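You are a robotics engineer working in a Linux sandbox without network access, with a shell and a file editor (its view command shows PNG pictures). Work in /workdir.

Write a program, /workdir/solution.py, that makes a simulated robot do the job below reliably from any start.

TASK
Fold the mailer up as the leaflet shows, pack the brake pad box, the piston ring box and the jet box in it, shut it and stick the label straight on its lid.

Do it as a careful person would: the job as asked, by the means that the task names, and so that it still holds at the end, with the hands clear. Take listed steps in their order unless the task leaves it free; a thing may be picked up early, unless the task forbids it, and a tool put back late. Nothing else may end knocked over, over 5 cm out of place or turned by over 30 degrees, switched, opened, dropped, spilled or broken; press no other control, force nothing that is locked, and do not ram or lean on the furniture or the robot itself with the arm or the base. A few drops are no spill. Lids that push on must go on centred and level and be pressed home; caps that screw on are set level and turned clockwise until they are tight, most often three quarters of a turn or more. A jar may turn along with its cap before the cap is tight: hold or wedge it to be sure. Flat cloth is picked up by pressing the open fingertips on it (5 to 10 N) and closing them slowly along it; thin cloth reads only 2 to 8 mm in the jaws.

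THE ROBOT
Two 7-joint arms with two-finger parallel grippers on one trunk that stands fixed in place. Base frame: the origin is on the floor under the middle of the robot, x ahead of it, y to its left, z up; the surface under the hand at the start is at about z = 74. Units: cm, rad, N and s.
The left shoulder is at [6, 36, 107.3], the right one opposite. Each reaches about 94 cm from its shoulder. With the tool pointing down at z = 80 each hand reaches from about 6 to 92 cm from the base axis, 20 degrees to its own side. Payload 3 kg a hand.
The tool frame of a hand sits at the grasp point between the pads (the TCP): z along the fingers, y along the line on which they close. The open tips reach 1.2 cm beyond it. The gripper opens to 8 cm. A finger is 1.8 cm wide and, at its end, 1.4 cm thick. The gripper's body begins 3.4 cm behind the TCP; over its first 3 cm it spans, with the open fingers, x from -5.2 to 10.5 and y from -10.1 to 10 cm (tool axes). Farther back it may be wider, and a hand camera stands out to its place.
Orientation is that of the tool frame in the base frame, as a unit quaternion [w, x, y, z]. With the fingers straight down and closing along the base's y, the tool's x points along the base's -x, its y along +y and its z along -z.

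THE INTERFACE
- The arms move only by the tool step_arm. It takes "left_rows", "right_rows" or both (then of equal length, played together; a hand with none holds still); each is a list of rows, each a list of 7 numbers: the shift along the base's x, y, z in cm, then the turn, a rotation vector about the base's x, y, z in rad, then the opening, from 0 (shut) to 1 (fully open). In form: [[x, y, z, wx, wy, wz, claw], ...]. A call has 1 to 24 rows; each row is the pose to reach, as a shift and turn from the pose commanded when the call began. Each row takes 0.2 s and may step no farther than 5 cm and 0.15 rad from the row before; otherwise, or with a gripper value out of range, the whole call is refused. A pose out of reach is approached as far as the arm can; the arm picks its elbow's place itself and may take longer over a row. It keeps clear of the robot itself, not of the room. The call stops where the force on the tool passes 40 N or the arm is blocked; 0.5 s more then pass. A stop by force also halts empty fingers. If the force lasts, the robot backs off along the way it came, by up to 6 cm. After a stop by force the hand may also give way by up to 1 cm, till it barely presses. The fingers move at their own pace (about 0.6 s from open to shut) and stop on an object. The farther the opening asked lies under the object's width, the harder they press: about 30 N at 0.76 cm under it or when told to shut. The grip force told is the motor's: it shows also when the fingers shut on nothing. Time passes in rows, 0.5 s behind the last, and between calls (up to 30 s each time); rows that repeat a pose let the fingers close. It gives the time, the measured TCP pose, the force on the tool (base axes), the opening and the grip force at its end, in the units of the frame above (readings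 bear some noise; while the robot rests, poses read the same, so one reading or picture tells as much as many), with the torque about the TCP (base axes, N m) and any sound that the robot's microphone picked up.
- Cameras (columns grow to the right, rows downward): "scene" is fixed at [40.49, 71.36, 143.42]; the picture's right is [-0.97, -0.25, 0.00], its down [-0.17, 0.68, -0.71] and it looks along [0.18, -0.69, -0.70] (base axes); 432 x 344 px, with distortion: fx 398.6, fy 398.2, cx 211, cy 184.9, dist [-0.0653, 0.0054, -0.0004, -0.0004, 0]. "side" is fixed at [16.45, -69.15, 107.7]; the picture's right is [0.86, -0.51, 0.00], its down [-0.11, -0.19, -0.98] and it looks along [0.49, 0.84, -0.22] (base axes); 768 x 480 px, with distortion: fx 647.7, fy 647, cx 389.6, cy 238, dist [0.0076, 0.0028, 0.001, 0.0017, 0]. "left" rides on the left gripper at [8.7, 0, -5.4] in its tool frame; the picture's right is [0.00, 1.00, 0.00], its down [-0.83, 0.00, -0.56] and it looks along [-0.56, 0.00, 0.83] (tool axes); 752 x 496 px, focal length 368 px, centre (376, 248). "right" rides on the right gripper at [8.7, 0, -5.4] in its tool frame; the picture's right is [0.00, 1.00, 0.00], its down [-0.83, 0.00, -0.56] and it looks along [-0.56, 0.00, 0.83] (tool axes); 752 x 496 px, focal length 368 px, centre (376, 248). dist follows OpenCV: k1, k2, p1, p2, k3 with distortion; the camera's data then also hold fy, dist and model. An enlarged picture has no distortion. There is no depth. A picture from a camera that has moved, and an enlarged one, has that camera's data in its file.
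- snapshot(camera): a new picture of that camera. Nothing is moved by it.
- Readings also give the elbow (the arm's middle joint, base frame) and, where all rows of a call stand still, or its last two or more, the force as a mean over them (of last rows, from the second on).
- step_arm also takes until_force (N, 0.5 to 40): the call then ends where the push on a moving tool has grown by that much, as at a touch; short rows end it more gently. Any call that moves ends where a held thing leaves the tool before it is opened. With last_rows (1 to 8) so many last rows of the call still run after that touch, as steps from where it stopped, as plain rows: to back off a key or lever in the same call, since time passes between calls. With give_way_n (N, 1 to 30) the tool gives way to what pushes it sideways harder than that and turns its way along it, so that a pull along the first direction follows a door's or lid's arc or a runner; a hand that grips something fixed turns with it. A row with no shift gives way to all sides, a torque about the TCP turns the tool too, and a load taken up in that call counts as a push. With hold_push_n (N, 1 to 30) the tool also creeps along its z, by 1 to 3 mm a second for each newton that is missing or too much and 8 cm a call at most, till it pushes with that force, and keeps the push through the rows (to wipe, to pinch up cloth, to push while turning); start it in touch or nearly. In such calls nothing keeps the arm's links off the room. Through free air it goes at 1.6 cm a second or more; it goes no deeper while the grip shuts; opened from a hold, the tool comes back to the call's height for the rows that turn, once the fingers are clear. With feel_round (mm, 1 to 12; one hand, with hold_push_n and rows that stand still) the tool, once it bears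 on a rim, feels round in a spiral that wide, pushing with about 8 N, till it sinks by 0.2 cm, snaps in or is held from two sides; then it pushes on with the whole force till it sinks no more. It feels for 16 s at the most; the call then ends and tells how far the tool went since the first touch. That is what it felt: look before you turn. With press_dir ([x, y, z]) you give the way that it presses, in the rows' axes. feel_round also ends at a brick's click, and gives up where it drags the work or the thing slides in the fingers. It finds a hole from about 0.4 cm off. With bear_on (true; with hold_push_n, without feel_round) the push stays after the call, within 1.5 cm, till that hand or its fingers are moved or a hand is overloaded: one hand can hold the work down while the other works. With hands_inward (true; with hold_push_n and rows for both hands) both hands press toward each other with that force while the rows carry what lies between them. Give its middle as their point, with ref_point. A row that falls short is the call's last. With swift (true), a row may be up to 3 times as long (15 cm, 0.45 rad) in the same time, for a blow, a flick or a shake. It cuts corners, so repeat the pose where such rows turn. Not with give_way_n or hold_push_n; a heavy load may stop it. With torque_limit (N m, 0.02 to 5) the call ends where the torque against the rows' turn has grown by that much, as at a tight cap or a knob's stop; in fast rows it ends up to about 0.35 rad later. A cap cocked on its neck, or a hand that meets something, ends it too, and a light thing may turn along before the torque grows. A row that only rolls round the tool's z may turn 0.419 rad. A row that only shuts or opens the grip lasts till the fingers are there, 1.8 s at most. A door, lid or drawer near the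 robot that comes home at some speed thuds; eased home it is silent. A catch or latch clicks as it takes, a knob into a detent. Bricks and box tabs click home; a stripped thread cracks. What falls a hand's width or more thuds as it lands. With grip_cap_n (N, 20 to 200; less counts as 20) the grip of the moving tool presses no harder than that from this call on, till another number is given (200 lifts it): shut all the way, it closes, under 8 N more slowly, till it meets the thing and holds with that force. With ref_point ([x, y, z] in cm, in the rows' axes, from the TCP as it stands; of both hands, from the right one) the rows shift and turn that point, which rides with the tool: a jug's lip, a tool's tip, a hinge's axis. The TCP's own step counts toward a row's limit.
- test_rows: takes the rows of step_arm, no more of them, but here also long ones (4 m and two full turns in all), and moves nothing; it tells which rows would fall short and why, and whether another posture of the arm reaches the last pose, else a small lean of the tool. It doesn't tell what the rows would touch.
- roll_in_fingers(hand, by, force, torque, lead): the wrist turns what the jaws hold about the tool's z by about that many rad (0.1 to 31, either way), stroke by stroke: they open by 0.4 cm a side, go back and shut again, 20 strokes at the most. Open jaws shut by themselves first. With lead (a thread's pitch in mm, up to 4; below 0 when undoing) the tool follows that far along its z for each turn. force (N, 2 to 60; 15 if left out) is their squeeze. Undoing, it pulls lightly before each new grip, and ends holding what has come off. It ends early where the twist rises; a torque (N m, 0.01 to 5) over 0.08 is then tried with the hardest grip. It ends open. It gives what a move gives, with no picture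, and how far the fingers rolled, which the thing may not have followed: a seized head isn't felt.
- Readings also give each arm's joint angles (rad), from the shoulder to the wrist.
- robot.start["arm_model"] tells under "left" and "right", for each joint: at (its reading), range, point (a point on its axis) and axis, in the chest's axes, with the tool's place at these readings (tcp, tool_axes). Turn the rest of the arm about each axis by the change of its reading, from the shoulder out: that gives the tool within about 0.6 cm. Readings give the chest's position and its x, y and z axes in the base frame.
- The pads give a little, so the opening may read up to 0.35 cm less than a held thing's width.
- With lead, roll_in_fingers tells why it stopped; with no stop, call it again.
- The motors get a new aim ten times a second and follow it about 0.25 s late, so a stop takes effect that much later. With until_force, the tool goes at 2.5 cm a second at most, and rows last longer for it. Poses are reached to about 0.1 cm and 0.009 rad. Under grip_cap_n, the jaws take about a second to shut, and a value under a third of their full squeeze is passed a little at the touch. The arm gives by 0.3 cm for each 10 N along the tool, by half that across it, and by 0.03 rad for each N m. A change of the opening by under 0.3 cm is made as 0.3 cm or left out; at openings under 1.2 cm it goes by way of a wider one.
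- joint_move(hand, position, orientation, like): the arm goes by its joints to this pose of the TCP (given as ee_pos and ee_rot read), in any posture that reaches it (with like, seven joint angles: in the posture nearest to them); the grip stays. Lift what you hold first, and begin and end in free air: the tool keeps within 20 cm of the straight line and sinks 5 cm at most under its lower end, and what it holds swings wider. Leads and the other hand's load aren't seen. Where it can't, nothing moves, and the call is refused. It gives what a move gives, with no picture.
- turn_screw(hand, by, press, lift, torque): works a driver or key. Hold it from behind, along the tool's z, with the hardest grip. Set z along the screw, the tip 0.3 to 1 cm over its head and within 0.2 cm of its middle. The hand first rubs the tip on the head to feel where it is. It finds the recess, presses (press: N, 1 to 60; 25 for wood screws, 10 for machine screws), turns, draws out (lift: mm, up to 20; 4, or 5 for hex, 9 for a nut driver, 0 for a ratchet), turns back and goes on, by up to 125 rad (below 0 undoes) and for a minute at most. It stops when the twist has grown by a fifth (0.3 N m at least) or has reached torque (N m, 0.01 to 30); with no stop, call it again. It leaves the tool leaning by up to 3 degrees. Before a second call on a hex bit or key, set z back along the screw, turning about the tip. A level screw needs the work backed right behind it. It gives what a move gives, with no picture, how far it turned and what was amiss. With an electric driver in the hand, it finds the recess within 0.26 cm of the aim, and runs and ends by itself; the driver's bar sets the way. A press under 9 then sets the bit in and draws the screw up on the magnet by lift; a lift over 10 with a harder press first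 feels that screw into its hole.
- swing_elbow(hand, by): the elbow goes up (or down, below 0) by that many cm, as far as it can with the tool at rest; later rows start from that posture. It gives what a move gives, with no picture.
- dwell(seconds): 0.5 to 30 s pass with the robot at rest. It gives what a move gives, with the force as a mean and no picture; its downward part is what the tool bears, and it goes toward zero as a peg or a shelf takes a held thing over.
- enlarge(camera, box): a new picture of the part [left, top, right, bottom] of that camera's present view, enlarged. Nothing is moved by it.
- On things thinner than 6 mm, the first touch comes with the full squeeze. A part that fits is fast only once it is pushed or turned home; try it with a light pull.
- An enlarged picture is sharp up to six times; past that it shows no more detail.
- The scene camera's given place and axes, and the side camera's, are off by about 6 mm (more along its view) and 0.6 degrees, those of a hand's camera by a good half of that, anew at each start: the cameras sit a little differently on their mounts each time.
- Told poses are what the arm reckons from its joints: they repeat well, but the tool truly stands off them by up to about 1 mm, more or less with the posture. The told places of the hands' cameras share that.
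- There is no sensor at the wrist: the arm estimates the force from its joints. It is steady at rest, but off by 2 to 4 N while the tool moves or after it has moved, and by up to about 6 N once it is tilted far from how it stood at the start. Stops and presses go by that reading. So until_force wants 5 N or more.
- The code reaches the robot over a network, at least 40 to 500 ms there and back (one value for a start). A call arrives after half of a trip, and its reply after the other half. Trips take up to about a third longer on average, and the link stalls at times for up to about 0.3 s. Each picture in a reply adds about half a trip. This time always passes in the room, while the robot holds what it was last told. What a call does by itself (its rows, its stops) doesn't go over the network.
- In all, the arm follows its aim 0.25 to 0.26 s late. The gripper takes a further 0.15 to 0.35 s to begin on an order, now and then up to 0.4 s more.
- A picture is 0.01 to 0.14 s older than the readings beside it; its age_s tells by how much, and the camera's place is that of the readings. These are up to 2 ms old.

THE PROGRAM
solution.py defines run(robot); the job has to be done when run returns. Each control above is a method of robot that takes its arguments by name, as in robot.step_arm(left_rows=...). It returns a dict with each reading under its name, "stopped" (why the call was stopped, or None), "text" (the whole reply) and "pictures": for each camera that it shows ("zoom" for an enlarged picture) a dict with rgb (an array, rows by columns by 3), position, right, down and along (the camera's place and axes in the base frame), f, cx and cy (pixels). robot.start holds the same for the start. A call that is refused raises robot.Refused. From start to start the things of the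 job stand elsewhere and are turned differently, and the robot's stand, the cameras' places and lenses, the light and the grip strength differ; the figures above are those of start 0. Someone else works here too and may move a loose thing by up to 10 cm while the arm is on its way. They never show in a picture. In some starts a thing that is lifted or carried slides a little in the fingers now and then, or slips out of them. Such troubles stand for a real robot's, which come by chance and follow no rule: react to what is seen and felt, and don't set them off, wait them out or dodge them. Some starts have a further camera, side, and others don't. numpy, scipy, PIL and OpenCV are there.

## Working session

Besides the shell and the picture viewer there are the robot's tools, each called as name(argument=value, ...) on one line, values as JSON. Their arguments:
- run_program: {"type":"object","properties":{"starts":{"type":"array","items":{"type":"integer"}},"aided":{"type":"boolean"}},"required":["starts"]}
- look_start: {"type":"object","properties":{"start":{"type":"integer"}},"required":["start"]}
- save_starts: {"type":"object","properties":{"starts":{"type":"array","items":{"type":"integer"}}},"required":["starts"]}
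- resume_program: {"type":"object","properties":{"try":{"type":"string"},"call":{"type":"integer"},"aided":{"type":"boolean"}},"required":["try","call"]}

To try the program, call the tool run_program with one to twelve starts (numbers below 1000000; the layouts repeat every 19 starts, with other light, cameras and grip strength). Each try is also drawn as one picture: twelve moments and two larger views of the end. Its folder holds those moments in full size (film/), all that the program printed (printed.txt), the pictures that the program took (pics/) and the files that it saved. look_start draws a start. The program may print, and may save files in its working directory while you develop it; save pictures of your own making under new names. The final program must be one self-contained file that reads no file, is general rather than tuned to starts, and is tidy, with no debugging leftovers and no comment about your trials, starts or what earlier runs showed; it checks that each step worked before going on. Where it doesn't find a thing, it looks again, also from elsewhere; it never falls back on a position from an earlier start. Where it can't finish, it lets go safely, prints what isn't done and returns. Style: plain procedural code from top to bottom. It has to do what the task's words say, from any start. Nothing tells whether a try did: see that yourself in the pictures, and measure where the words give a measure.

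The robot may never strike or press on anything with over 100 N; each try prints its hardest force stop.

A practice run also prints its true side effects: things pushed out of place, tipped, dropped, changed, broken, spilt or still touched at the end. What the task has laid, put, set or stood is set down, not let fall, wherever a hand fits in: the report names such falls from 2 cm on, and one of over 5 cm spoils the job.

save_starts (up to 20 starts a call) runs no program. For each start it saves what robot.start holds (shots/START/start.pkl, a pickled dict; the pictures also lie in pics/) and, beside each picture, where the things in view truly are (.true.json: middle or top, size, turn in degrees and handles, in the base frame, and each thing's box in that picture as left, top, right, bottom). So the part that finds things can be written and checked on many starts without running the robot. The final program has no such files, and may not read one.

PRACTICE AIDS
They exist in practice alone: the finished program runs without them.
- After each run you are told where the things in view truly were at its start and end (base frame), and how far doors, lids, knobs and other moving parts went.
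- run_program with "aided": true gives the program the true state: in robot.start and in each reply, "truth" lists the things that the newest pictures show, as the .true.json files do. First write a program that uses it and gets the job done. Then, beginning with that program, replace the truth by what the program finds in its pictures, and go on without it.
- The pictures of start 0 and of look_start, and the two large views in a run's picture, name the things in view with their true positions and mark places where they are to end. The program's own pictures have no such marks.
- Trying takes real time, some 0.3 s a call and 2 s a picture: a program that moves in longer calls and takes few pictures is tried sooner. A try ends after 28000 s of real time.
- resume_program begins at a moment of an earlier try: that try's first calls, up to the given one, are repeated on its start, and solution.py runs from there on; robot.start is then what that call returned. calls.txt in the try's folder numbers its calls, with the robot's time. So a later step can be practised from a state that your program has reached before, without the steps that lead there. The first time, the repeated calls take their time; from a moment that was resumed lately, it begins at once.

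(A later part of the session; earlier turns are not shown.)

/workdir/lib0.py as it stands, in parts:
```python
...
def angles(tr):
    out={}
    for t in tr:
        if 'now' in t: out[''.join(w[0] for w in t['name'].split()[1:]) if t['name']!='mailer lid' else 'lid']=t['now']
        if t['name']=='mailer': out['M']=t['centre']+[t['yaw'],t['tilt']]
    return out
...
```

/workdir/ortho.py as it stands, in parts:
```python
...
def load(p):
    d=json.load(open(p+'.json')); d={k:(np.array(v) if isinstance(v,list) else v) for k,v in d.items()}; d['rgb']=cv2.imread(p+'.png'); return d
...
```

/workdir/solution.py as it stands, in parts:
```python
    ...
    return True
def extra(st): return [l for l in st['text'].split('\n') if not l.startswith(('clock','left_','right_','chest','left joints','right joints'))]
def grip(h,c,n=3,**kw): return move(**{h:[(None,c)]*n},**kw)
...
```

View /workdir/v/o.png

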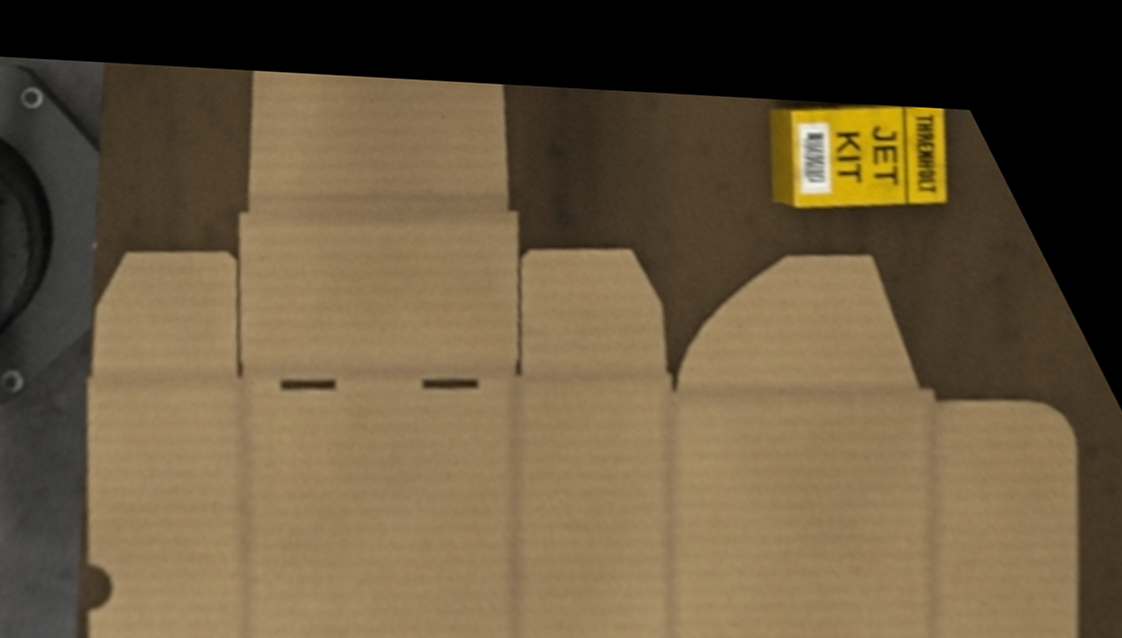

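```bash
cd /workdir; cat > src/a_geom.py <<'E'
"""Fold a mailer from its flat blank, pack three boxes, shut it and label it."""
import cv2
import numpy as np
from scipy.signal import fftconvolve
from scipy.spatial.transform import Rotation

LEFT, RIGHT = 1, -1
NAME = {LEFT: "left", RIGHT: "right"}
X, Y, Z = np.eye(3)
CARD = 0.3
TIP = 1.2
FINGER = 1.4


# ---------------------------------------------------------------- geometry

def vec(*values):
    return np.array(values, float)


def unit(v):
    return np.asarray(v, float) / np.linalg.norm(v)


def sin(degrees):
    return np.sin(np.radians(degrees))


def cos(degrees):
    return np.cos(np.radians(degrees))


def wrap(degrees, period=360):
    return (degrees + period / 2) % period - period / 2


def pose(place=(0, 0, 0), rotation=np.eye(3)):
    frame = np.eye(4)
    frame[:3, :3], frame[:3, 3] = rotation, place
    return frame


def shift(x, y, z):
    return pose((x, y, z))


def turn(axis, degrees, point=(0, 0, 0)):
    """A turn about the axis through a point."""
    rotation = cv2.Rodrigues(unit(axis) * np.radians(degrees))[0]
    return pose(point - rotation @ point, rotation)


def upright(x, y, z, yaw):
    return shift(x, y, z) @ turn(Z, yaw)


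def yaw_of(frame):
    return np.degrees(np.arctan2(frame[1, 0], frame[0, 0]))


def inverse(frame):
    return pose(-frame[:3, :3].T @ frame[:3, 3], frame[:3, :3].T)


def apply(frame, points):
    return np.asarray(points, float) @ frame[:3, :3].T + frame[:3, 3]


def tool(place, fingers, camera):
    """A hand pose from the way its fingers point and the side its camera is on."""
    z = unit(fingers)
    x = unit(camera - z * (z @ camera))
    return pose(place, np.stack([x, np.cross(z, x), z], 1))


def difference(a, b):
    """The shift and the rotation vector that lead from pose a to pose b."""
    return b[:3, 3] - a[:3, 3], Rotation.from_matrix(b[:3, :3] @ a[:3, :3].T).as_rotvec()


def between(a, b, share):
    step, spin = difference(a, b)
    return pose(a[:3, 3] + share * step, cv2.Rodrigues(share * spin)[0] @ a[:3, :3])


# ---------------------------------------------------------------- the mailer
# Its frame lies on the table under the middle of the base: x runs toward the
# lid, y to the left. Each panel has a parent, a point on its crease, the way it
# leads off from that crease, and its cut edges on the flat blank.

HALF_DEPTH, HALF_WIDTH = 6.13, 9.85
WALL, WALL_TOP, INNER_WALL = 7.07, 0.69, 6.74
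EAR_Y, WING_Y = 9.5, 8.67
LID_X, FLAP_X = 13.24, 25.23


def make_panels():
    panels = {"base": (None, None, None, [])}

    def add(name, parent, crease, way, *edges):
        panels[name] = (parent, vec(*crease, CARD / 2), vec(*way, 0), [np.array(e, float) for e in edges])

    add("front", "base", (-HALF_DEPTH, 0), (-1, 0), [(-13.2, 9.5), (-13.2, 1.1)], [(-13.2, -1.1), (-13.2, -9.5)])
    add("back", "base", (HALF_DEPTH, 0), (1, 0))
    add("lid", "back", (LID_X, 0), (1, 0))
    corner = [(FLAP_X, 8.2), (29.7, 8.2), (30.7, 7.93), (31.43, 7.2), (31.7, 6.2)]
    add("flap", "lid", (FLAP_X, 0), (1, 0), [(x, -y) for x, y in corner] + corner[::-1])
    ear = [(13.03, 9.5), (12.83, 12.6), (11.43, 15.15), (6.8, 15.15)]
    wing = [(24.6, WING_Y), (22.5, 14.8), (18.5, 14.8), (16.4, 13.3), (14.8, 11.8), (13.9, 10.5), (13.5, 9.2)]
    for side in (LEFT, RIGHT):
        def line(points, end=1):
            return [(end * x, side * y) for x, y in points][::side * end]

        add(("front ear", side), "front", (0, side * EAR_Y), (0, side), line(ear, -1))
        add(("back ear", side), "back", (0, side * EAR_Y), (0, side), line(ear))
        add(("wing", side), "lid", (0, side * WING_Y), (0, side), line(wing))
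        outer = [(6.28, 15.2), (6.28, 16.92)]
        add(("outer", side), "base", (0, side * HALF_WIDTH), (0, side), line(outer), line(outer, -1))
        add(("top", side), ("outer", side), (0, side * 16.92), (0, side))
        add(("inner", side), ("top", side), (0, side * 17.61), (0, side),
            line([(5.9, 17.61), (5.6, 24.35), (4.6, 24.35)]), line([(1.9, 24.35), (-1.9, 24.35)]),
            line([(5.9, 17.61), (5.6, 24.35), (4.6, 24.35)], -1))
    return panels


PANELS = make_panels()


def panel_pose(name, folds):
    """Where a panel lies when the creases stand at the given angles."""
    parent, crease, way, _ = PANELS[name]
    if parent is None:
        return np.eye(4)
    above = panel_pose(parent, folds)
    return above @ turn(np.cross(way, Z), folds[name], crease) if folds.get(name) else above


def edge_points(lines, height, spacing=0.5):
    """Points along lines that run anticlockwise round a shape, and their directions."""
    points, ways = [], []
    for line in lines:
        for a, b in zip(line[:-1], line[1:]):
            length = np.linalg.norm(b - a)
            count = max(1, int(length / spacing))
            points += [(*(a + (b - a) * (i + 0.5) / count), height) for i in range(count)]
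            ways += [(*((b - a) / length), 0)] * count
    return np.array(points), np.array(ways)


BLANK_OUTLINE = edge_points([line for panel in PANELS.values() for line in panel[3]], CARD)
E
cat > src/b_vision.py <<'E'


# ---------------------------------------------------------------- pictures

FINGER_ROW = 0.68
MOUNT_ERROR = vec(0.3, 0.3, 0.3, 0.006, 0.006, 0.006)
mount = {LEFT: np.zeros(6), RIGHT: np.zeros(6)}


def make_view(hand, picture):
    axes = np.stack([picture["right"], picture["down"], picture["along"]], 1).astype(float)
    rgb = np.asarray(picture["rgb"], np.float32)
    return {"hand": hand, "told": pose(picture["position"], axes), "f": picture["f"],
            "centre": vec(picture["cx"], picture["cy"]) - 0.5, "rgb": rgb,
            "light": np.log(cv2.GaussianBlur(rgb @ np.float32([0.5, 0.4, 0.1]), (0, 0), 0.8) + 12)}


def camera_pose(view, correction=None):
    correction = mount[view["hand"]] if correction is None else correction
    return view["told"] @ pose(correction[:3], cv2.Rodrigues(correction[3:])[0])


def project(view, points, correction=None):
    local = apply(inverse(camera_pose(view, correction)), points)
    return view["centre"] + view["f"] * local[..., :2] / np.maximum(local[..., 2:], 1e-3)


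def in_sight(view, pixels, margin=3):
    """Which pixels lie in the picture and above the hand's own fingers."""
    rows, columns = view["light"].shape
    return ((pixels[..., 0] > margin) & (pixels[..., 0] < columns - 1 - margin)
            & (pixels[..., 1] > margin) & (pixels[..., 1] < rows * FINGER_ROW))


def sample(image, pixels):
    pixels = np.asarray(pixels, np.float32)
    return cv2.remap(image, pixels[..., 0], pixels[..., 1], cv2.INTER_LINEAR, borderMode=cv2.BORDER_REPLICATE)


def plan_view(view, layer, frame, xs, ys):
    """The picture laid out on a plane, rows along its x, and the part that was in sight."""
    grid = np.stack([*np.meshgrid(xs, ys, indexing="ij"), np.zeros((len(xs), len(ys)))], -1)
    pixels = project(view, apply(frame, grid))
    return sample(view[layer], pixels), in_sight(view, pixels)


def find_steps(view, pixels, normals, reach, either_way):
    """For each point, the way along its normal to the clearest step down in light, and that step."""
    offsets = np.arange(-reach - 1, reach + 1.01, 0.5)
    profile = sample(view["light"], pixels[:, None] + offsets[:, None] * normals[:, None])
    drop = profile[:, :-4] - profile[:, 4:]
    drop = np.where(either_way[:, None], np.abs(drop), drop)
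    offsets = offsets[2:-2]
    best = (drop * (1 - 0.5 * (offsets / reach) ** 2)).argmax(1).clip(1, len(offsets) - 2)
    low, peak, high = (drop[np.arange(len(best)), best + k] for k in (-1, 0, 1))
    fine = (0.5 * (low - high) / np.minimum(low - 2 * peak + high, -1e-6)).clip(-1, 1)
    return offsets[best] + 0.5 * fine, peak


def fit_edges(views, model, guess, spread, reaches=(12, 8, 5, 3, 2), step=0.12):
    """Fit numbers to the edges in pictures.

    model(numbers, view) gives pixels on the edges, pixels a little farther along them, and which
    of them may be darker inside than outside. Returns the numbers and the share of edges found.
    """
    guess, spread = np.array(guess, float), np.array(spread, float)
    numbers, share = guess.copy(), 0.0
    for reach in reaches:
        slopes, misses, weights = [], [], []
        for view in views:
            pixels, ahead, either_way = model(numbers, view)
            keep = in_sight(view, pixels, reach)
            if not keep.any():
                continue
            along = (ahead - pixels)[keep]
            normals = along[:, ::-1] * (-1, 1) / (np.linalg.norm(along, axis=1, keepdims=True) + 1e-9)
            miss, drop = find_steps(view, pixels[keep], normals, reach, either_way[keep])
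            nudged = [model(numbers + 0.01 * nudge, view)[0] - pixels for nudge in np.diag(spread)]
            slopes.append(np.stack([100 * (n[keep] * normals).sum(1) for n in nudged], 1))
            misses.append(miss)
            weights.append(np.clip(drop / step, 0, 1) ** 2)
        if not slopes:
            return numbers, 0.0
        slope, miss, weight = np.vstack(slopes), np.concatenate(misses), np.concatenate(weights)
        change, rest = np.zeros(len(guess)), miss
        for scale in (reach, reach / 2, reach / 3, reach / 4):
            trust = 0.5 * weight / (1 + (rest / scale) ** 2) ** 2
            change = np.linalg.solve(slope.T @ (slope * trust[:, None]) + np.eye(len(guess)),
                                     slope.T @ (trust * miss) - (numbers - guess) / spread)
            rest = miss - slope @ change
        numbers = numbers + change * spread
        share = float(np.mean((np.abs(rest) < 1.2) & (weight > 0.5)))
    return numbers, share


def outline_pixels(view, frame, outline, correction=None):
    """An outline of card as the camera sees it: where a cut edge faces the camera, the middle of it."""
    points, ways = outline
    eye = apply(inverse(frame), view["told"][:3, 3])
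    facing = (np.cross(ways, Z) * (eye - points)).sum(1) > 0
    points = points - np.outer(facing, Z) * CARD / 2
    return (project(view, apply(frame, points), correction), project(view, apply(frame, points + 0.1 * ways), correction),
            np.zeros(len(points), bool))


def search_blank(views, height):
    """Slide and turn the blank's outline over the pictures; the best place and its score."""
    cell = 0.4
    xs, ys = np.arange(0, 110, cell), np.arange(-60, 60, cell)
    slope, count = np.zeros((2, len(xs), len(ys))), np.full((len(xs), len(ys)), 1e-6)
    for view in views:
        light, seen = plan_view(view, "light", shift(0, 0, height + CARD), xs, ys)
        gradient = np.array(np.gradient(cv2.GaussianBlur(light, (0, 0), 1.5)))
        slope += seen * gradient / (np.hypot(*gradient) + 0.04)
        count += seen
    slope /= count
    points, ways = BLANK_OUTLINE
    best, radius = (-1.0, None), 90
    for yaw in np.arange(-44, 45, 2.0):
        cells = np.round(apply(turn(Z, yaw), points)[:, :2] / cell).astype(int)
        inward = apply(turn(Z, yaw + 90), ways)
        score = 0
        for axis in (0, 1):
            kernel = np.zeros((2 * radius + 1, 2 * radius + 1))
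            np.add.at(kernel, (radius - cells[:, 0], radius - cells[:, 1]), inward[:, axis] / len(points))
            score = score + fftconvolve(slope[axis], kernel, "same")
        i, j = np.unravel_index(score.argmax(), score.shape)
        if score[i, j] > best[0]:
            best = (score[i, j], upright(xs[i], ys[j], height, yaw))
    return best[1], best[0]


def fit_blank(views, frame):
    def model(n, view):
        return outline_pixels(view, frame @ upright(n[0], n[1], 0, n[2]), BLANK_OUTLINE)

    n, share = fit_edges(views, model, (0, 0, 0), (3, 3, 6), (16, 12, 8, 5, 3, 2))
    return frame @ upright(n[0], n[1], 0, n[2]), share


def calibrate(views, frame):
    """Fit the blank together with the way the two hand cameras really sit."""
    def model(n, view):
        correction = n[4:10] if view["hand"] == LEFT else n[10:]
        return outline_pixels(view, frame @ upright(*n[:4]), BLANK_OUTLINE, correction)

    n, share = fit_edges(views, model, np.zeros(16), [2, 2, 0.1, 4, *MOUNT_ERROR, *MOUNT_ERROR], (14, 10, 6, 4, 3, 2))
    mount[LEFT], mount[RIGHT] = n[4:10], n[10:]
    return frame @ upright(*n[:4]), share


def find_table_edge(views, frame):
    """The table's front edge as a frame on it, x pointing over the table: wood is browner than the floor."""
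    xs, ys = np.arange(10, frame[0, 3] + 2, 0.1), frame[1, 3] + np.arange(-34, 34, 0.5)
    rise, count = np.zeros((len(xs) - 8, len(ys))), np.full((len(xs) - 8, len(ys)), 1e-6)
    grid = np.stack([*np.meshgrid(xs, ys, indexing="ij"), np.zeros((len(xs), len(ys)))], -1)
    local = apply(inverse(frame), grid)
    bare = (np.abs(local[..., 1]) > 16) & (local[..., 0] < -7) | (np.abs(local[..., 1]) > 25.5) | (local[..., 0] < -14)
    for view in views:
        rgb, seen = plan_view(view, "rgb", shift(0, 0, frame[2, 3]), xs, ys)
        brown = cv2.GaussianBlur(np.log((rgb[..., 0] + 8) / (rgb[..., 2] + 8)), (0, 0), 1.5)
        valid = (seen & bare)[8:] & (seen & bare)[:-8]
        rise += valid * np.clip(brown[8:] - brown[:-8], -0.4, 0.4)
        count += valid
    rise /= count
    best = (-1.0, None)
    for yaw in np.arange(-20, 20.1, 0.5):
        rows = np.arange(len(rise))[:, None] - np.round((ys - frame[1, 3]) * np.tan(np.radians(yaw)) / 0.1).astype(int)
        score = (rise[rows.clip(0, len(rise) - 1), np.arange(len(ys))]).mean(1)
        if score.max() > best[0]:
            best = (score.max(), upright(xs[score.argmax() + 4], frame[1, 3], frame[2, 3], yaw))
    return best[1], best[0]
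E
cat > t_vis.py <<'E'
import pickle,json,glob,time,sys
exec(open('src/a_geom.py').read()+open('src/b_vision.py').read())
np.set_printoptions(precision=2,suppress=True,linewidth=170)
def true(s):
    d={}
    for f in glob.glob(f'shots/{s%19}/pics/*.true.json'):
        j=json.load(open(f)); j=j if isinstance(j,list) else j.get('things',j)
        for t in j: d[t['name']]=t
    return d
if __name__=='__main__':
  RES=[]
  for s in (0,1,3,9,18):
    V=[make_view(LEFT if h=='left' else RIGHT,p) for h,_,p in pickle.load(open(f'runs/013_start{s}/views.pkl','rb'))]
    mount[1]*=0; mount[-1]*=0
    t=time.time(); F,sc=search_blank(V[2:],74); t1=time.time(); F2,sh=calibrate(V,F); t2=time.time(); E,es=find_table_edge(V,F2)
    m=true(s)['mailer']
    print(s,'%.2f'%sc,F2[:3,3],'%.2f'%yaw_of(F2),'true',m['centre'],round(m['yaw']+90,1),'share %.2f'%sh,'edge %.1f %.1f %.2f'%(E[0,3],yaw_of(E),es),'t %.1f %.1f %.1f'%(t1-t,t2-t1,time.time()-t2))
    print('   ',mount[1]*[1,1,1,57,57,57],mount[-1]*[1,1,1,57,57,57])
    for v in V:
        p,a,e=outline_pixels(v,F2,BLANK_OUTLINE); al=a-p; L=np.linalg.norm(al,axis=1); n=al[:,::-1]*(-1,1)/L[:,None]
        miss,drop=find_steps(v,p,n,5,e); RES.append(np.where(in_sight(v,p,5)&(drop>0.15),miss/L*0.1,np.nan))
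  R=np.nanmedian(RES,0); P=BLANK_OUTLINE[0]
  print(' '.join('(%.1f,%.1f)%+.2f'%(p[0],p[1],r) for p,r in zip(P,R) if p[1]>0 and abs(r)>0.05))
E
python3 t_vis.py
```

```text
0 0.71 [49.24  0.92 74.05] 3.05 true [49.4, 1.0, 74.1] 3.0 share 0.90 edge 35.5 -0.5 0.21 t 0.4 0.1 0.0
    [-0.22  0.46  0.3   0.13 -0.25  0.23] [-0.03  0.26 -0.41  0.02 -0.12  0.09]
1 0.63 [ 47.23 -10.3   74.06] -19.00 true [47.1, -10.3, 74.1] -19.0 share 0.88 edge 35.7 0.0 0.19 t 0.3 0.1 0.0
    [ 0.1   0.15 -0.17  0.39  0.01 -0.08] [0.18 0.01 0.34 0.45 0.24 0.35]
3 0.71 [ 48.64 -11.82  74.11] 18.20 true [48.6, -11.9, 74.1] 18.0 share 0.93 edge 35.7 0.0 0.24 t 0.3 0.1 0.0
    [ 0.24  0.16 -0.04  0.31 -0.42 -0.03] [ 0.01 -0.06  0.33  0.32 -0.01  0.3 ]
9 0.75 [36.4  14.69 74.09] -10.00 true [36.4, 14.7, 74.1] -10.0 share 0.98 edge 25.6 0.0 0.11 t 0.3 0.1 0.0
    [-0.03  0.13  0.6  -0.02  0.11  0.11] [-0.01 -0.09  0.27  0.14  0.31 -0.1 ]
18 0.76 [36.35 -1.91 74.12] -9.76 true [36.3, -1.9, 74.1] -10.0 share 0.95 edge 25.9 0.0 0.14 t 0.3 0.1 0.0
    [-0.24 -0.05  0.88 -0.24  0.17  0.11] [-0.23  0.4   0.23  0.44  0.27 -0.08]
(-7.1,15.2)+0.06 (-7.6,15.2)+0.06 (-8.1,15.2)+0.06 (-8.6,15.2)+0.05 (13.0,9.8)+0.05 (13.0,10.3)+0.05 (12.7,12.9)+0.07 (12.4,13.4)+0.07 (12.1,13.9)+0.10 (11.8,14.4)+0.07 (11.6,14.9)+0.08 (10.7,15.2)+0.06 (10.1,15.2)+0.06 (9.6,15.2)+0.06 (9.1,15.2)+0.07 (8.6,15.2)+0.07 (8.1,15.2)+0.07 (7.6,15.2)+0.06 (7.1,15.2)+0.06 (22.9,13.5)-0.06 (22.8,14.0)-0.07 (22.6,14.5)-0.08 (22.2,14.8)+0.06 (21.8,14.8)+0.05 (21.2,14.8)+0.06 (20.8,14.8)+0.06 (20.2,14.8)+0.06 (19.8,14.8)+0.05 (19.2,14.8)+0.06 (15.8,12.7)+0.05 (6.3,15.5)+0.06 (6.3,16.1)+0.06 (6.3,16.6)+0.05 (5.3,24.4)+0.08 (4.8,24.4)+0.08 (1.6,24.4)+0.09 (1.1,24.4)+0.09 (0.5,24.4)+0.09 (0.0,24.4)+0.10 (-0.5,24.4)+0.08 (-1.1,24.4)+0.10 (-1.6,24.4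)+0.10 (-4.8,24.4)+0.12 (-5.3,24.4)+0.12
```

```bash
cd /workdir; python3 - <<'E'
s=open('src/b_vision.py').read()
s=s.replace('''"light": np.log(cv2.GaussianBlur(rgb @ np.float32([0.5, 0.4, 0.1]), (0, 0), 0.8) + 12)}''','''"light": cv2.GaussianBlur(rgb @ np.float32([0.5, 0.4, 0.1]), (0, 0), 0.8) + 12}''')
s=s.replace('''    drop = profile[:, :-4] - profile[:, 4:]
''','''    drop = (profile[:, :-4] - profile[:, 4:]) / profile.mean(1, keepdims=True)
''')
s=s.replace("np.gradient(cv2.GaussianBlur(light, (0, 0), 1.5))","np.gradient(cv2.GaussianBlur(np.log(light), (0, 0), 1.5))")
open('src/b_vision.py','w').write(s)
E
python3 t_vis.py | cut -c1-700
cat > src/c_motion.py <<'E'


# ---------------------------------------------------------------- moving

class Failed(Exception):
    """A step could not be finished."""


state = {}
aim, jaws = {}, {}


def measured(hand):
    w, x, y, z = state["reply"][NAME[hand] + "_ee_rot"]
    return pose(state["reply"][NAME[hand] + "_ee_pos"], Rotation.from_quat([x, y, z, w]).as_matrix())


def opening(hand):
    return state["reply"][NAME[hand] + "_opening"]


def force(hand):
    return np.array(state["reply"][NAME[hand] + "_contact_force"], float)


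def begin(robot):
    state.update(robot=robot, reply=robot.dwell(seconds=0.5), sounds="")
    for hand in (LEFT, RIGHT):
        aim[hand], jaws[hand] = measured(hand), min(8.0, opening(hand))


def wait(seconds):
    state["reply"] = state["robot"].dwell(seconds=seconds)


def plan_rows(ways, step, spin):
    """Cut the hands' ways, lists of poses or of (pose, jaw width), into equally many short rows."""
    stops = {}
    for hand, way in ways.items():
        stops[hand] = [(aim[hand], jaws[hand])]
        for stop in way if isinstance(way, list) else [way]:
            target, width = stop if isinstance(stop, tuple) else (stop, stops[hand][-1][1])
            stops[hand].append((stops[hand][-1][0] if target is None else target, width))
    longest = max(map(len, stops.values()))
    rows = {hand: [] for hand in ways}
    for i in range(1, longest):
        legs = {hand: (way[min(i, len(way)) - 1], way[min(i, len(way) - 1)]) for hand, way in stops.items()}
        sizes = [np.linalg.norm(difference(a[0], b[0]), axis=1) / (step, spin) for a, b in legs.values()]
        count = max(1, int(np.ceil(np.max(sizes) - 1e-6)))
        for hand, (a, b) in legs.items():
            rows[hand] += [(between(a[0], b[0], (k + 1) / count), b[1]) for k in range(count)]
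    return rows


def relative_rows(hand, rows):
    return [[*map(float, np.concatenate(difference(aim[hand], target))), float(np.clip(width / 8, 0, 1))]
            for target, width in rows]


def move(ways, step=4.0, spin=0.13, **options):
    """Move one hand or both along their ways. False where something stopped them or they fell short."""
    rows = plan_rows(ways, step, spin)
    total = len(next(iter(rows.values())))
    batch = min(24, int(2.6 / spin))
    for first in range(0, total, batch):
        part = {hand: rows[hand][first:first + batch] for hand in rows}
        reply = state["reply"] = state["robot"].step_arm(
            **{NAME[hand] + "_rows": relative_rows(hand, part[hand]) for hand in part}, **options)
        state["sounds"] += reply["text"]
        arrived = not reply["stopped"]
        for hand in part:
            aim[hand], jaws[hand] = part[hand][-1]
            off, askew = np.linalg.norm(difference(aim[hand], measured(hand)), axis=1)
            short = (off > 1.0 or askew > 0.1) and "hold_push_n" not in options
            if reply["stopped"] or short or "hold_push_n" in options:
                aim[hand] = measured(hand)
            arrived = arrived and not short
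        if not arrived:
            return False
    return True


def go(ways, **options):
    if not move(ways, **options):
        raise Failed("a hand could not go its way")


def set_jaws(hand, width, **options):
    move({hand: [(None, width)] * 2}, **options)


def look(hand):
    return make_view(hand, state["robot"].snapshot(camera=NAME[hand])["pictures"][NAME[hand]])
E
cat > chk.py <<'E'
# offline clearance checker (dev only)
import sys
exec(open('src/a_geom.py').read())
np.set_printoptions(precision=1,suppress=True,linewidth=170)
POLY={'base':[(-6.13,-9.85),(6.13,-9.85),(6.13,9.85),(-6.13,9.85)],'front':[(-13.2,-9.5),(-6.13,-9.5),(-6.13,9.5),(-13.2,9.5)],
'back':[(13.24,-9.5),(6.13,-9.5),(6.13,9.5),(13.24,9.5)],'lid':[(13.24,-8.67),(25.23,-8.67),(25.23,8.67),(13.24,8.67)],
'flap':[(25.23,-8.2),(30.3,-8.2),(31.7,-6.8),(31.7,6.8),(30.3,8.2),(25.23,8.2)]}
for s in (1,-1):
    e=[(13.03,9.5),(12.83,12.6),(11.43,15.15),(6.4,15.15),(6.4,9.5)]
    POLY['front ear',s]=[(-x,s*y) for x,y in e]; POLY['back ear',s]=[(x,s*y) for x,y in e]
    POLY['wing',s]=[(x,s*y) for x,y in [(24.6,8.67),(22.5,14.8),(18.5,14.8),(16.4,13.3),(14.8,11.8),(13.9,10.5),(13.5,8.67)]]
    POLY['outer',s]=[(-6.28,s*9.85),(6.28,s*9.85),(6.28,s*16.92),(-6.28,s*16.92)]
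    POLY['top',s]=[(-5.9,s*17.61),(5.9,s*17.61),(5.9,s*16.92),(-5.9,s*16.92)]
    POLY['inner',s]=[(-5.9,s*17.61),(5.9,s*17.61),(5.6,s*24.35),(-5.6,s*24.35)]
def fill(P):
    P=np.array(P,np.float32); g=np.stack(np.meshgrid(np.arange(P[:,0].min(),P[:,0].max(),.4),np.arange(P[:,1].min(),P[:,1].max(),.4)),-1).reshape(-1,2)
    g=[p for p in g if cv2.pointPolygonTest(P,tuple(map(float,p)),False)>0]
    e=[a+(b-a)*t for a,b in zip(P,np.roll(P,-1,0)) for t in np.linspace(0,1,int(np.linalg.norm(b-a)/.25)+2)]
    q=np.array(g+e); return np.c_[q,np.full(len(q),.15)]
PTS={k:fill(v) for k,v in POLY.items()}
def boxes(g):
    B={'body':[(-2.1,2.1,-10.1,10.1,-5,-3.4),(-2.7,2.7,-10.1,10.1,-7,-5),(-3.2,3.2,-10.1,10.1,-10,-7)],'cam':[(7,10.5,-2.2,2.2,-7.4,-3.6),(3,8,-1.2,1.2,-9.5,-6)],'bbox':[(-5.2,-3,-1.5,1.5,-9.5,-6.2)],
       'wrist':[(-4.6,4.6,-4.6,4.6,-17,-10),(-6,6,-6,6,-28,-17)]}
    B['f+']=[(-.9,.9,g/2,g/2+1.4,-1.2,1.2),(-1,1,g/2+.2,g/2+2.4,-3.4,-1.2)]; B['f-']=[(a,b,-d,-c,e,f) for a,b,c,d,e,f in B['f+']]
    return B
def bdist(P,b):
    b=np.array(b).reshape(3,2); q=np.abs(P-b.mean(1))-(b[:,1]-b[:,0])/2
    return (np.linalg.norm(np.maximum(q,0),axis=1)+np.minimum(q.max(1),0)).min()
def bpts(b,n=1.0):
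    ax=[np.linspace(b[2*i],b[2*i+1],int((b[2*i+1]-b[2*i])/n)+2) for i in range(3)]
    return np.stack(np.meshgrid(*ax),-1).reshape(-1,3)
def short(k): return k if isinstance(k,str) else ('L' if k[1]>0 else 'R')+k[0].replace(' ','')
def check(H,g,folds,M=np.eye(4),other=None,lim=0.8,table=-99):
    out={}; Hi=inverse(H)
    for part,bs in boxes(g).items():
        for k,P in PTS.items():
            Q=apply(Hi@M@panel_pose(k,folds),P); d=min(bdist(Q,b) for b in bs)-.15
            if d<lim: out[part+'/'+short(k)]=d
        W=apply(H,np.vstack([bpts(b) for b in bs])); W=W[W[:,0]>table]
        if len(W) and W[:,2].min()<lim+.5: out[part+'/table']=W[:,2].min()
    if other is not None:
        W=apply(Hi@other[0],np.vstack([bpts(b) for bs in boxes(other[1]).values() for b in bs]))
        out['hands']=min(bdist(W,b) for bs in boxes(g).values() for b in bs)
    return ' '.join('%s=%.1f'%kv for kv in out.items())
E
grep -n -i -m5 "click\|sound" runs/*/calls.txt runs/*/printed.txt | head -5; head -c 600 runs/012_start0/calls.txt
```

```text
0 0.71 [49.23  0.93 74.04] 3.05 true [49.4, 1.0, 74.1] 3.0 share 0.93 edge 35.5 -0.5 0.21 t 0.4 0.1 0.0
    [-0.29  0.4   0.25  0.05 -0.2   0.23] [-0.    0.24 -0.48 -0.04 -0.15  0.1 ]
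1 0.63 [ 47.21 -10.33  74.05] -18.98 true [47.1, -10.3, 74.1] -19.0 share 0.91 edge 35.7 0.0 0.19 t 0.3 0.1 0.0
    [ 0.05  0.14 -0.23  0.35  0.03 -0.08] [ 0.2  -0.02  0.32  0.4   0.23  0.33]
3 0.71 [ 48.64 -11.83  74.1 ] 18.20 true [48.6, -11.9, 74.1] 18.0 share 0.94 edge 35.7 0.0 0.24 t 0.3 0.1 0.0
    [ 0.22  0.11 -0.07  0.25 -0.41 -0.03] [ 0.04 -0.07  0.31  0.3  -0.02  0.3 ]
9 0.75 [36.39 14.71 74.08] -9.99 true [36.4, 14.7, 74.1] -10.0 share 0.99 edge 25.6 0.0 0.11 t 0.3 0.1 0.0
    [-0.01  0.08  0.57 -0.08  0.07  0.11] [ 0.01 -0.11  0.26  0.12  0.29 -0.1 ]
18 0.76 [36.34 -1.92 74.11] -9.77 true [36.3, -1.9, 74.1] -10.0 share 0.97 edge 25.8 0.0 0.14 t 0.2 0.1 0.0
    [-0.27 -0.09  0.86 -0.29  0.18  0.1 ] [-0.22  0.35  0.2   0.37  0.27 -0.09]
(-7.1,15.2)+0.05 (-7.6,15.2)+0.05 (-8.1,15.2)+0.06 (12.7,12.9)+0.07 (12.4,13.4)+0.07 (12.1,13.9)+0.08 (11.8,14.4)+0.08 (11.6,14.9)+0.08 (10.7,15.2)+0.05 (10.1,15.2)+0.06 (9.1,15.2)+0.05 (8.6,15.2)+0.06 (8.1,15.2)+0.05 (7.6,15.2)+0.05 (7.1,15.2)+0.05 (23.3,12.5)-0.05 (23.1,13.0)-0.05 (22.9,13.5)-0.06 (22.8,14.0)-0.07 (22.6,14.5)-0.08 (20.8,14.8)+0.05 (20.2,14.8)+0.05 (14.1,10.7)-0.06 (13.8,10.2)-0.09 (13.6,9.5)-0.08 (5.3,24.4)+0.11 (4.8,24.4)+0.10 (1.6,24.4)+0.10 (1.1,24.4)+0.10 (0.5,24.4)+0.10 (0.0,24.4)+0.11 (-0.5,24.4)+0.10 (-1.1,24.4)+0.11 (-1.6,24.4)+0.12 (-4.8,24.4)+0.13 (-5.3,24.4)+0.13
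1 3.0 s step_arm
2 6.2 s step_arm
3 8.4 s step_arm
4 9.6 s step_arm
5 11.6 s step_arm
6 11.7 s enlarge
7 12.8 s step_arm
8 14.2 s step_arm
9 15.5 s step_arm
10 18.5 s step_arm
11 18.5 s enlarge
12 22.0 s step_arm
13 22.0 s enlarge
14 24.9 s step_arm
15 24.9 s enlarge
16 27.8 s step_arm
17 43.3 s dwell
18 43.4 s enlarge
19 46.2 s step_arm
20 46.3 s enlarge
21 50.4 s step_arm
22 50.4 s enlarge
23 53.9 s step_arm
24 53.9 s enlarge
25 57.4 s step_arm
26 57.5 s enlarge
27 60.9 s step_arm
28 61.0 s enlarge
29 61.8 s step_arm
30 63.2 s step_arm
31 65.3 s step_arm
32 66.6 s step_arm
33 70.8 s step_arm
```

```bash
cd /workdir; python3 - <<'E'
s=open('src/a_geom.py').read()
s=s.replace("ear = [(13.03, 9.5), (12.83, 12.6), (11.43, 15.15), (6.8, 15.15)]","ear = [(13.05, 9.5), (12.87, 12.6), (11.5, 15.2), (6.8, 15.2)]")
s=s.replace("24.35","24.45").replace("7.07, 0.69, 6.74","7.07, 0.69, 6.84").replace("(22.5, 14.8), (18.5, 14.8), (16.4, 13.3), (14.8, 11.8), (13.9, 10.5), (13.5, 9.2)","(22.42, 14.83), (18.5, 14.83), (16.4, 13.3), (14.8, 11.8), (13.98, 10.5), (13.58, 9.2)")
open('src/a_geom.py','w').write(s)
E
cat > src/d_fold.py <<'E'


# ---------------------------------------------------------------- finding the blank

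job = {}


def survey():
    """Look over the table from three pairs of places, find the blank and calibrate the cameras on it."""
    level = 74.0
    views = []
    for place, fingers, camera in (((50, 21, 44), (sin(20), 0, -cos(20)), (-1, 0, 0)),
                                   ((44, 17, 32), -Z, Y), ((55, 19, 34), -Z, (1, 0.4, 0))):
        go({hand: (tool(vec(*place) * (1, hand, 1) + level * Z, vec(*fingers), vec(*camera) * (1, hand, 1)), 8)
            for hand in (LEFT, RIGHT)})
        views += [look(LEFT), look(RIGHT)]
    frame, _ = search_blank(views[2:], level)
    job["box"], share = calibrate(views, frame)
    job["edge"], _ = find_table_edge(views, job["box"])
    job["survey"] = views
    go({hand: tool((44, 24 * hand, level + 30), -Z, hand * Y) for hand in (LEFT, RIGHT)})


def in_box(frame):
    return job["box"] @ frame


def leave(hand, way):
    """Draw a hand off what it pressed on, and take up its measured place again."""
    go({hand: shift(*way) @ aim[hand]})
    aim[hand] = measured(hand)


def press_down(hand, target, depth):
    """Come down on a place until the fingers touch, then go on by depth."""
    go({hand: shift(0, 0, 0.9) @ target})
    aim[hand] = measured(hand)
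    if move({hand: shift(0, 0, -0.6) @ target}, step=0.15, until_force=5):
        raise Failed("the fingers touched nothing")
    go({hand: shift(0, 0, -depth) @ aim[hand]})


def overhang(point):
    return -apply(inverse(job["edge"]) @ job["box"], point)[0]


def view_pose(hand):
    return in_box(tool((0, 17 * hand, 27), -Z, hand * Y))


def drag_to_edge():
    """Pull the blank forward until its front wall stands out over the table's edge; the hand stays on it."""
    first = job["first"] = LEFT if yaw_of(inverse(job["edge"]) @ job["box"]) > 0 else RIGHT
    pin = -first
    spot = tool((3, 12.2 * pin, CARD + TIP), -Z, -X)
    go({pin: [shift(0, 0, 22) @ in_box(spot), shift(0, 0, 4) @ in_box(spot)], first: view_pose(first)})
    press_down(pin, in_box(spot), 0.25)
    for _ in range(4):
        job["box"], share = fit_blank([look(first)], job["box"])
        missing = 2.8 - overhang((-13.2, 7.5 * first, 0))
        note("drag", missing=missing, share=share)
        if abs(missing) < 0.4:
            return
        pull = shift(*(-missing * job["edge"][:3, 0]))
        go({pin: pull @ aim[pin]}, step=0.6)
        job["box"] = pull @ job["box"]
    raise Failed("the blank did not slide to the table's edge")


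def front_grip(hand, depth=3.0, gap=0.0, tilt=0.0):
    """The hand on the flat front wall, in the blank's frame; tilt lifts it off that plane about the wall's edge."""
    edge = vec(-13.2, 7.2 * hand, CARD / 2)
    grip = turn(Z, -10 * hand, edge) @ tool(edge + (depth - TIP) * X + gap * Z, X, hand * Y)
    return turn(Y, tilt, edge) @ grip


def take_front_wall():
    hand = job["first"]

    def fork(angle, depth, width):
        frame = panel_pose("front", {"front": angle}) @ front_grip(hand, depth, width / 2 - CARD / 2, 60 - angle)
        return in_box(frame), width

    under = fork(0, 1.9, 8)[0]
    before = shift(*(-1.8 * job["box"][:3, 0])) @ under
    go({hand: [shift(0, 0, 16) @ before, shift(0, 0, 4) @ before]})
    go({hand: [before, shift(0, 0, -0.3) @ under]}, step=1.0)
    note("under")
    go({hand: [fork(a, 1.9 + a / 45, 8) for a in range(0, 46, 5)]}, step=1.0)
    note("forked")
    go({hand: [fork(45, 2.9, w) for w in (7, 6, 5, 4, 3, 2, 2)] + [fork(a, 3.0, 2) for a in (50, 55, 60)]}, step=1.0)
    go({hand: [(in_box(panel_pose("front", {"front": 60}) @ front_grip(hand)), 1.3)] * 2})
    set_jaws(hand, 0)
    note("pinched")
    go({hand: [in_box(panel_pose("front", {"front": a}) @ front_grip(hand)) for a in range(65, 91, 5)]})
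    note("up")


def flipped(hand, angle, lean):
    """The hand on the front wall while the base stands on the back crease at this angle."""
    hinge = vec(HALF_DEPTH, 0, CARD / 2 + 0.15 * min(1, angle / 30))
    return in_box(turn(Y, angle, hinge) @ panel_pose("front", {"front": lean - angle}) @ front_grip(hand))


def crease_back_wall():
    hand = job["first"]
    pin = -hand
    leave(pin, (0, 0, 9))
    spot = in_box(tool((28.3, 5.5 * pin, CARD + TIP), (-sin(15), 0, -cos(15)), -X))
    go({pin: [(in_box(tool((22, 13 * pin, 10), -Z, -X)), 0), shift(0, 0, 4) @ spot]})
    press_down(pin, spot, 0.35)
    note("pinned")
    go({hand: [flipped(hand, a, 90 + a / 14) for a in range(0, 121, 8)]})
    note("120")
    for a in (126, 130, 134, 138):
        go({hand: flipped(hand, a, 90 + a / 14)}, step=0.3)
        note(str(a))
    wait(25)
    go({hand: [flipped(hand, a, 90 + a / 14) for a in range(130, 79, -10)]})
    leave(pin, (0, 0, 2))
    note("released")
    go({pin: [in_box(tool((25, 12 * pin, 8), -Z, -X)), in_box(tool((10, 32 * pin, 25), -Z, -X))]})
    go({hand: [flipped(hand, a, 90 + a / 14) for a in range(72, 39, -8)]})
    note("40")
    go({hand: [flipped(hand, a, 90 + a / 14) for a in range(32, -1, -8)]})
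    note("down")
E
cat > src/z_dev.py <<'E'


# ---------------------------------------------------------------- dev only
import pickle, base64, zlib, traceback
np.set_printoptions(precision=1, suppress=True, linewidth=200)
DEV = {"n": 0, "ims": [], "cams": {}}
ABBR = {"front wall": "F", "back wall": "B", "lid": "lid", "tuck flap": "flap"}
for _s in ("left", "right"):
    for _k, _v in (("front ear", "fe"), ("back ear", "be"), ("outer wall", "o"), ("wall top", "t"), ("inner wall", "i"), ("lid wing", "w")):
        ABBR[_s + " " + _k] = _s[0].upper() + _v


class Counter:
    def __init__(self, robot): self.r = robot; self.Refused = robot.Refused; self.start = robot.start
    def __getattr__(self, name):
        def call(**kw):
            out = getattr(self.r, name)(**kw); DEV["n"] += 1
            if name == "step_arm":
                lines = [l for l in out["text"].split("\n") if l and not l.startswith(("clock", "left_", "right_", "chest", "left joints", "right joints", "truth"))]
                t = " ".join(lines)
                if (out["stopped"] and "until_force" not in kw) or any(w in t for w in ("short", "sound", "heard", "click", "thud")):
                    print("  #%d" % DEV["n"], (out["stopped"] or "")[:100], t[:260])
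            return out
        return call


def note(tag, pic=True, at=(0, 0, 7), r=22, **kw):
    if not DEV.get("notes", True): return
    robot = state["robot"]; name = DEV.get("cam", "side")
    c = DEV["cams"].get(name) or DEV["cams"]["scene"]; name = name if name in DEV["cams"] else "scene"
    p = apply(job["box"], at) - c["position"]; z = p @ c["along"]
    u = vec(c["cx"] + c["f"] * (p @ c["right"]) / z, c["cy"] + c["f"] * (p @ c["down"]) / z); s = r * c["f"] / z
    H, W = c["size"]; b = [max(0, u[0] - s), max(0, u[1] - s * .68), min(W, u[0] + s), min(H, u[1] + s * .68)]
    o = robot.enlarge(camera=name, box=[int(x) for x in b]); tr = o.get("truth", []); DEV["truth"] = {t["name"]: t for t in tr}
    txt = " ".join("%s=%.0f" % (ABBR.get(t["name"][7:], t["name"]), t["now"]) for t in sorted(tr, key=lambda t: t["name"]) if abs(t.get("now", 0)) > 1.5)
    m = DEV["truth"].get("mailer")
    if m: txt += " M=%s" % np.array([*apply(inverse(job["box"]), m["centre"]), wrap(m["yaw"] + 90 - yaw_of(job["box"]), 180), m["tilt"]])
    print("[%d] %s: %s | L%s %.2f R%s %.2f" % (DEV["n"], tag, txt, np.round(force(LEFT)).astype(int), opening(LEFT), np.round(force(RIGHT)).astype(int), opening(RIGHT)),
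          *["%s=%s" % (k, np.round(v, 2)) for k, v in kw.items()])
    if pic:
        im = cv2.resize(np.ascontiguousarray(o["pictures"]["zoom"]["rgb"][:, :, ::-1]), (440, 300), interpolation=cv2.INTER_AREA)
        cv2.putText(im, "%d %s" % (DEV["n"], tag), (4, 16), 0, 0.55, (0, 255, 255), 1, cv2.LINE_AA)
        DEV["ims"].append(im); k = (len(DEV["ims"]) - 1) // 9; I = DEV["ims"][k * 9:]; I = I + [I[0] * 0] * (-len(I) % 3)
        cv2.imwrite("m%d.jpg" % k, np.vstack([np.hstack(I[i:i + 3]) for i in range(0, len(I), 3)]))


def run(robot):
    if RESUME:
        ck = pickle.loads(zlib.decompress(base64.b64decode(RESUME)))
        DEV.update(n=ck["n"], cams=ck["cams"]); begin(Counter(robot))
        job.update(ck["job"]); mount.update(ck["mount"]); aim.update(ck["aim"]); jaws.update(ck["jaws"])
    else:
        for k in ("side", "scene"):
            p = robot.start["pictures"].get(k)
            if p: DEV["cams"][k] = {**{q: np.array(p[q], float) for q in ("position", "right", "down", "along", "f", "cx", "cy")}, "size": p["rgb"].shape[:2]}
        begin(Counter(robot))
    DEV.update(OPTS)
    for name in STAGES:
        try: eval(name if "(" in name else name + "()")
        except Failed as e:
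            print("FAILED in", name, e, [f.lineno for f in traceback.extract_tb(e.__traceback__)][2:]); DEV["notes"] = True; note("failed"); return
        pickle.dump(dict(n=DEV["n"], cams=DEV["cams"], job={k: v for k, v in job.items() if k != "survey"}, mount=mount, aim=aim, jaws=jaws),
                    open("ck_%s.pkl" % "".join(ch for ch in name if ch.isalnum() or ch in "_-"), "wb"))
E
cat > build.py <<'E'
import sys,glob,pickle,base64,zlib
# usage: build.py "stage1;stage2" [try ck] [opts]
stages=sys.argv[1].split(';'); res=''; opts='{}'
rest=sys.argv[2:]
if rest and rest[-1].startswith('{'): opts=rest.pop()
if rest:
    raw=open(f'runs/{rest[0]}/ck_{rest[1]}.pkl','rb').read(); res=base64.b64encode(zlib.compress(raw)).decode(); print('resume',rest[0],'call',pickle.loads(raw)['n'])
src=''.join(open(f).read() for f in sorted(glob.glob('src/[a-x]_*.py')))+open('src/z_dev.py').read()
src+=f'\nSTAGES={stages!r}\nRESUME={res!r}\nOPTS={opts}\n'
compile(src,'solution.py','exec'); open('solution.py','w').write(src)
E
python3 build.py "survey;drag_to_edge;take_front_wall;crease_back_wall"
cat > t_chk.py <<'E'
exec(open('chk.py').read())
exec(open('src/d_fold.py').read())
job['box']=np.eye(4)
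h=1
pin=tool((3,-12.2,1.5),-Z,-X)
for a,d,w in ((0,1.9,8),(20,2.3,8),(45,2.9,8),(60,3,2)):
    H=panel_pose("front", {"front": a}) @ front_grip(h, d, w / 2 - CARD / 2, 60 - a)
    W=apply(H,np.vstack([bpts(b) for k in ('body','cam','bbox') for b in boxes(w)[k]])); low=W[W[:,2]<0.5]
    print(a,H[:3,3],H[:3,2],check(H,w,{'front':a},other=(pin,8),table=-10.4),low[:,0].min() if len(low) else '',W[:,2].min())
print(check(panel_pose("front", {"front": 90}) @ front_grip(h),0.3,{'front':90},other=(pin,8)))
pin=tool((28.3,-5.5,1.5),(-sin(15),0,-cos(15)),-X)
for a in (90,138):
    B=turn(Y,a,vec(6.13,0,.15)); f={'front':90+a/14-a,'back':a}
    print(a,check(flipped(h,a,90+a/14),.3,f,B,other=(pin,0)),'|',check(pin,0,f,B,lim=2))
E
python3 t_chk.py
```

```text
0 [-9.5  7.1  1.5] [ 0.5 -0.2 -0.9] f-/front=0.0 hands=8.1 -20.573712082728754 -0.9880608034073166
20 [-8.9  7.   3.6] [ 0.5 -0.2 -0.9] f-/front=0.0 hands=7.8  1.0888741971241833
45 [-7.   6.9  5.6] [ 0.5 -0.2 -0.9] f-/front=0.1 hands=7.8  3.1583156076291297
60 [-8.   6.9  5.2] [ 0.5 -0.2 -0.9] f-/front=-0.0 hands=7.8  2.6965834162009745
f+/front=-0.0 f-/front=0.0 hands=6.7
90 f+/front=-0.2 f-/front=0.2 hands=11.0 | f+/lid=1.8 f+/flap=-0.2 f+/table=0.1 f-/lid=1.8 f-/flap=-0.2 f-/table=0.1
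138 f+/front=-0.1 f-/front=0.1 hands=4.0 | f+/lid=1.8 f+/flap=-0.2 f+/table=0.1 f-/lid=1.8 f-/flap=-0.2 f-/table=0.1
```

run_program(starts=[0], aided=true)

```text
start 0: the program ran to its end; ended at 26 s after 28 calls; force stops 0; side effects: parcel is still touched; parcel right side is still touched; parcel right roll is still touched; picture: runs/014_start0/film.png
truly, at the start (base frame, cm): mailer middle [49.4, 1.0, 74.1], turned -87.0 degrees; brake pad box middle [58.8, 34.4, 74.9], turned -2.0 degrees; mailer inside top [49.8, 1.0, 74.3], turned -87.0 degrees; piston ring box middle [67.0, 32.9, 74.8], turned -112.0 degrees; jet box middle [69.6, 21.7, 74.8], turned -85.0 degrees; label middle [71.1, -24.0, 81.5], turned -107.0 degrees; label feeder middle [75.0, -25.2, 77.7], turned -107.0 degrees; mailer right back ear middle [59.6, -10.7, 74.1], turned to 0.0 degrees (shut 90.0, open 0.0); mailer right lid wing middle [69.3, -9.3, 74.1], turned to 0.0 degrees (shut 90.0, open 0.0); mailer right wall top middle [50.3, -16.3, 74.1], turned to 0.0 degrees (shut 90.0, open 0.0); mailer right outer wall middle [50.1, -12.4, 74.1], turned to 0.0 degrees (shut 90.0, open 0.0); mailer right inner wall middle [50.6, -20.1, 74.1], turned to 0.0 degrees (shut 90.0, open 0.0); mailer left inner wall middle [48.2, 22.0, 74.1], turned to 0.0 degrees (shut 90.0, open 0.0); mailer back wall middle [59.1, 1.5, 74.1], turned to -0.0 degrees (shut 90.0, open 0.0); mailer left wall top middle [48.4, 18.2, 74.1], turned to 0.0 degrees (shut 90.0, open 0.0); mailer lid middle [68.6, 2.0, 74.1], turned to -0.0 degrees (shut 90.0, open 0.0)
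truly, at the end (base frame, cm): mailer middle [46.1, 1.2, 74.1], turned -91.0 degrees; brake pad box middle [58.8, 34.4, 74.9], turned -2.0 degrees; mailer inside top [46.5, 1.2, 74.3], turned -91.0 degrees; piston ring box middle [67.0, 32.9, 74.8], turned -112.0 degrees; jet box middle [69.6, 21.7, 74.8], turned -85.0 degrees; label middle [71.1, -24.0, 81.5], turned -107.0 degrees; mailer right outer wall middle [45.9, -12.2, 74.1], turned to -0.0 degrees (shut 90.0, open 0.0); mailer right wall top middle [45.9, -16.1, 74.1], turned to 0.0 degrees (shut 90.0, open 0.0); mailer right back ear middle [55.5, -11.2, 74.2], turned to 0.0 degrees (shut 90.0, open 0.0); mailer right inner wall middle [45.9, -19.9, 74.2], turned to 0.0 degrees (shut 90.0, open 0.0); mailer right front ear middle [36.4, -11.0, 74.2], turned to 0.0 degrees (shut 90.0, open 0.0); mailer back wall middle [55.8, 1.1, 74.1], turned to -0.0 degrees (shut 90.0, open 0.0); mailer front wall middle [36.4, 1.3, 74.2], turned to 0.0 degrees (shut 90.0, open 0.0); mailer right lid wing middle [65.2, -10.4, 74.2], turned to 0.0 degrees (shut 90.0, open 0.0); mailer lid middle [65.3, 0.9, 74.2], turned to 0.0 degrees (shut 90.0, open 0.0); mailer left outer wall middle [46.3, 14.6, 74.2], turned to 0.0 degrees (shut 90.0, open 0.0)
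truly, parts that move: mailer right back ear turns from 90 (shut) to 0 (open) degrees: 0 at the start, 0 to 0 on the way, 0 at the end; mailer right lid wing turns from 90 (shut) to 0 (open) degrees: 0 at the start, 0 to 0 on the way, 0 at the end; mailer right wall top turns from 90 (shut) to 0 (open) degrees: 0 at the start, 0 to 0 on the way, 0 at the end; mailer right outer wall turns from 90 (shut) to 0 (open) degrees: 0 at the start, 0 to 0 on the way, -0 at the end; mailer right inner wall turns from 90 (shut) to 0 (open) degrees: 0 at the start, 0 to 0 on the way, 0 at the end; mailer left inner wall turns from 90 (shut) to 0 (open) degrees: 0 at the start, 0 to 0 on the way, 0 at the end; mailer back wall turns from 90 (shut) to 0 (open) degrees: -0 at the start, -0 to -0 on the way, -0 at the end; mailer left wall top turns from 90 (shut) to 0 (open) degrees: 0 at the start, 0 to 0 on the way, 0 at the end
[17] drag:  M=[ 0.1 -0.   0.1  0.1  0. ] | L[ 0  2 -2] 7.99 R[ 0 -1  6] 7.97 missing=2.96 share=1.0
[20] drag:  M=[ 0.  -0.   0.1 -0.1  0. ] | L[ 0  2 -2] 7.99 R[4 0 5] 7.99 missing=1.74 share=0.99
[23] drag:  M=[0.1 0.  0.1 0.1 0. ] | L[ 1  2 -2] 7.99 R[4 1 8] 7.99 missing=0.85 share=1.0
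[26] drag:  M=[ 0.1 -0.   0.1  0.5  0. ] | L[ 1  2 -2] 7.99 R[4 1 7] 7.99 missing=0.44 share=1.0
FAILED in drag_to_edge the blank did not slide to the table's edge [482]
[28] failed:  M=[ 0.2 -0.   0.1 -0.5  0. ] | L[ 1  2 -2] 7.99 R[5 0 7] 7.99
```

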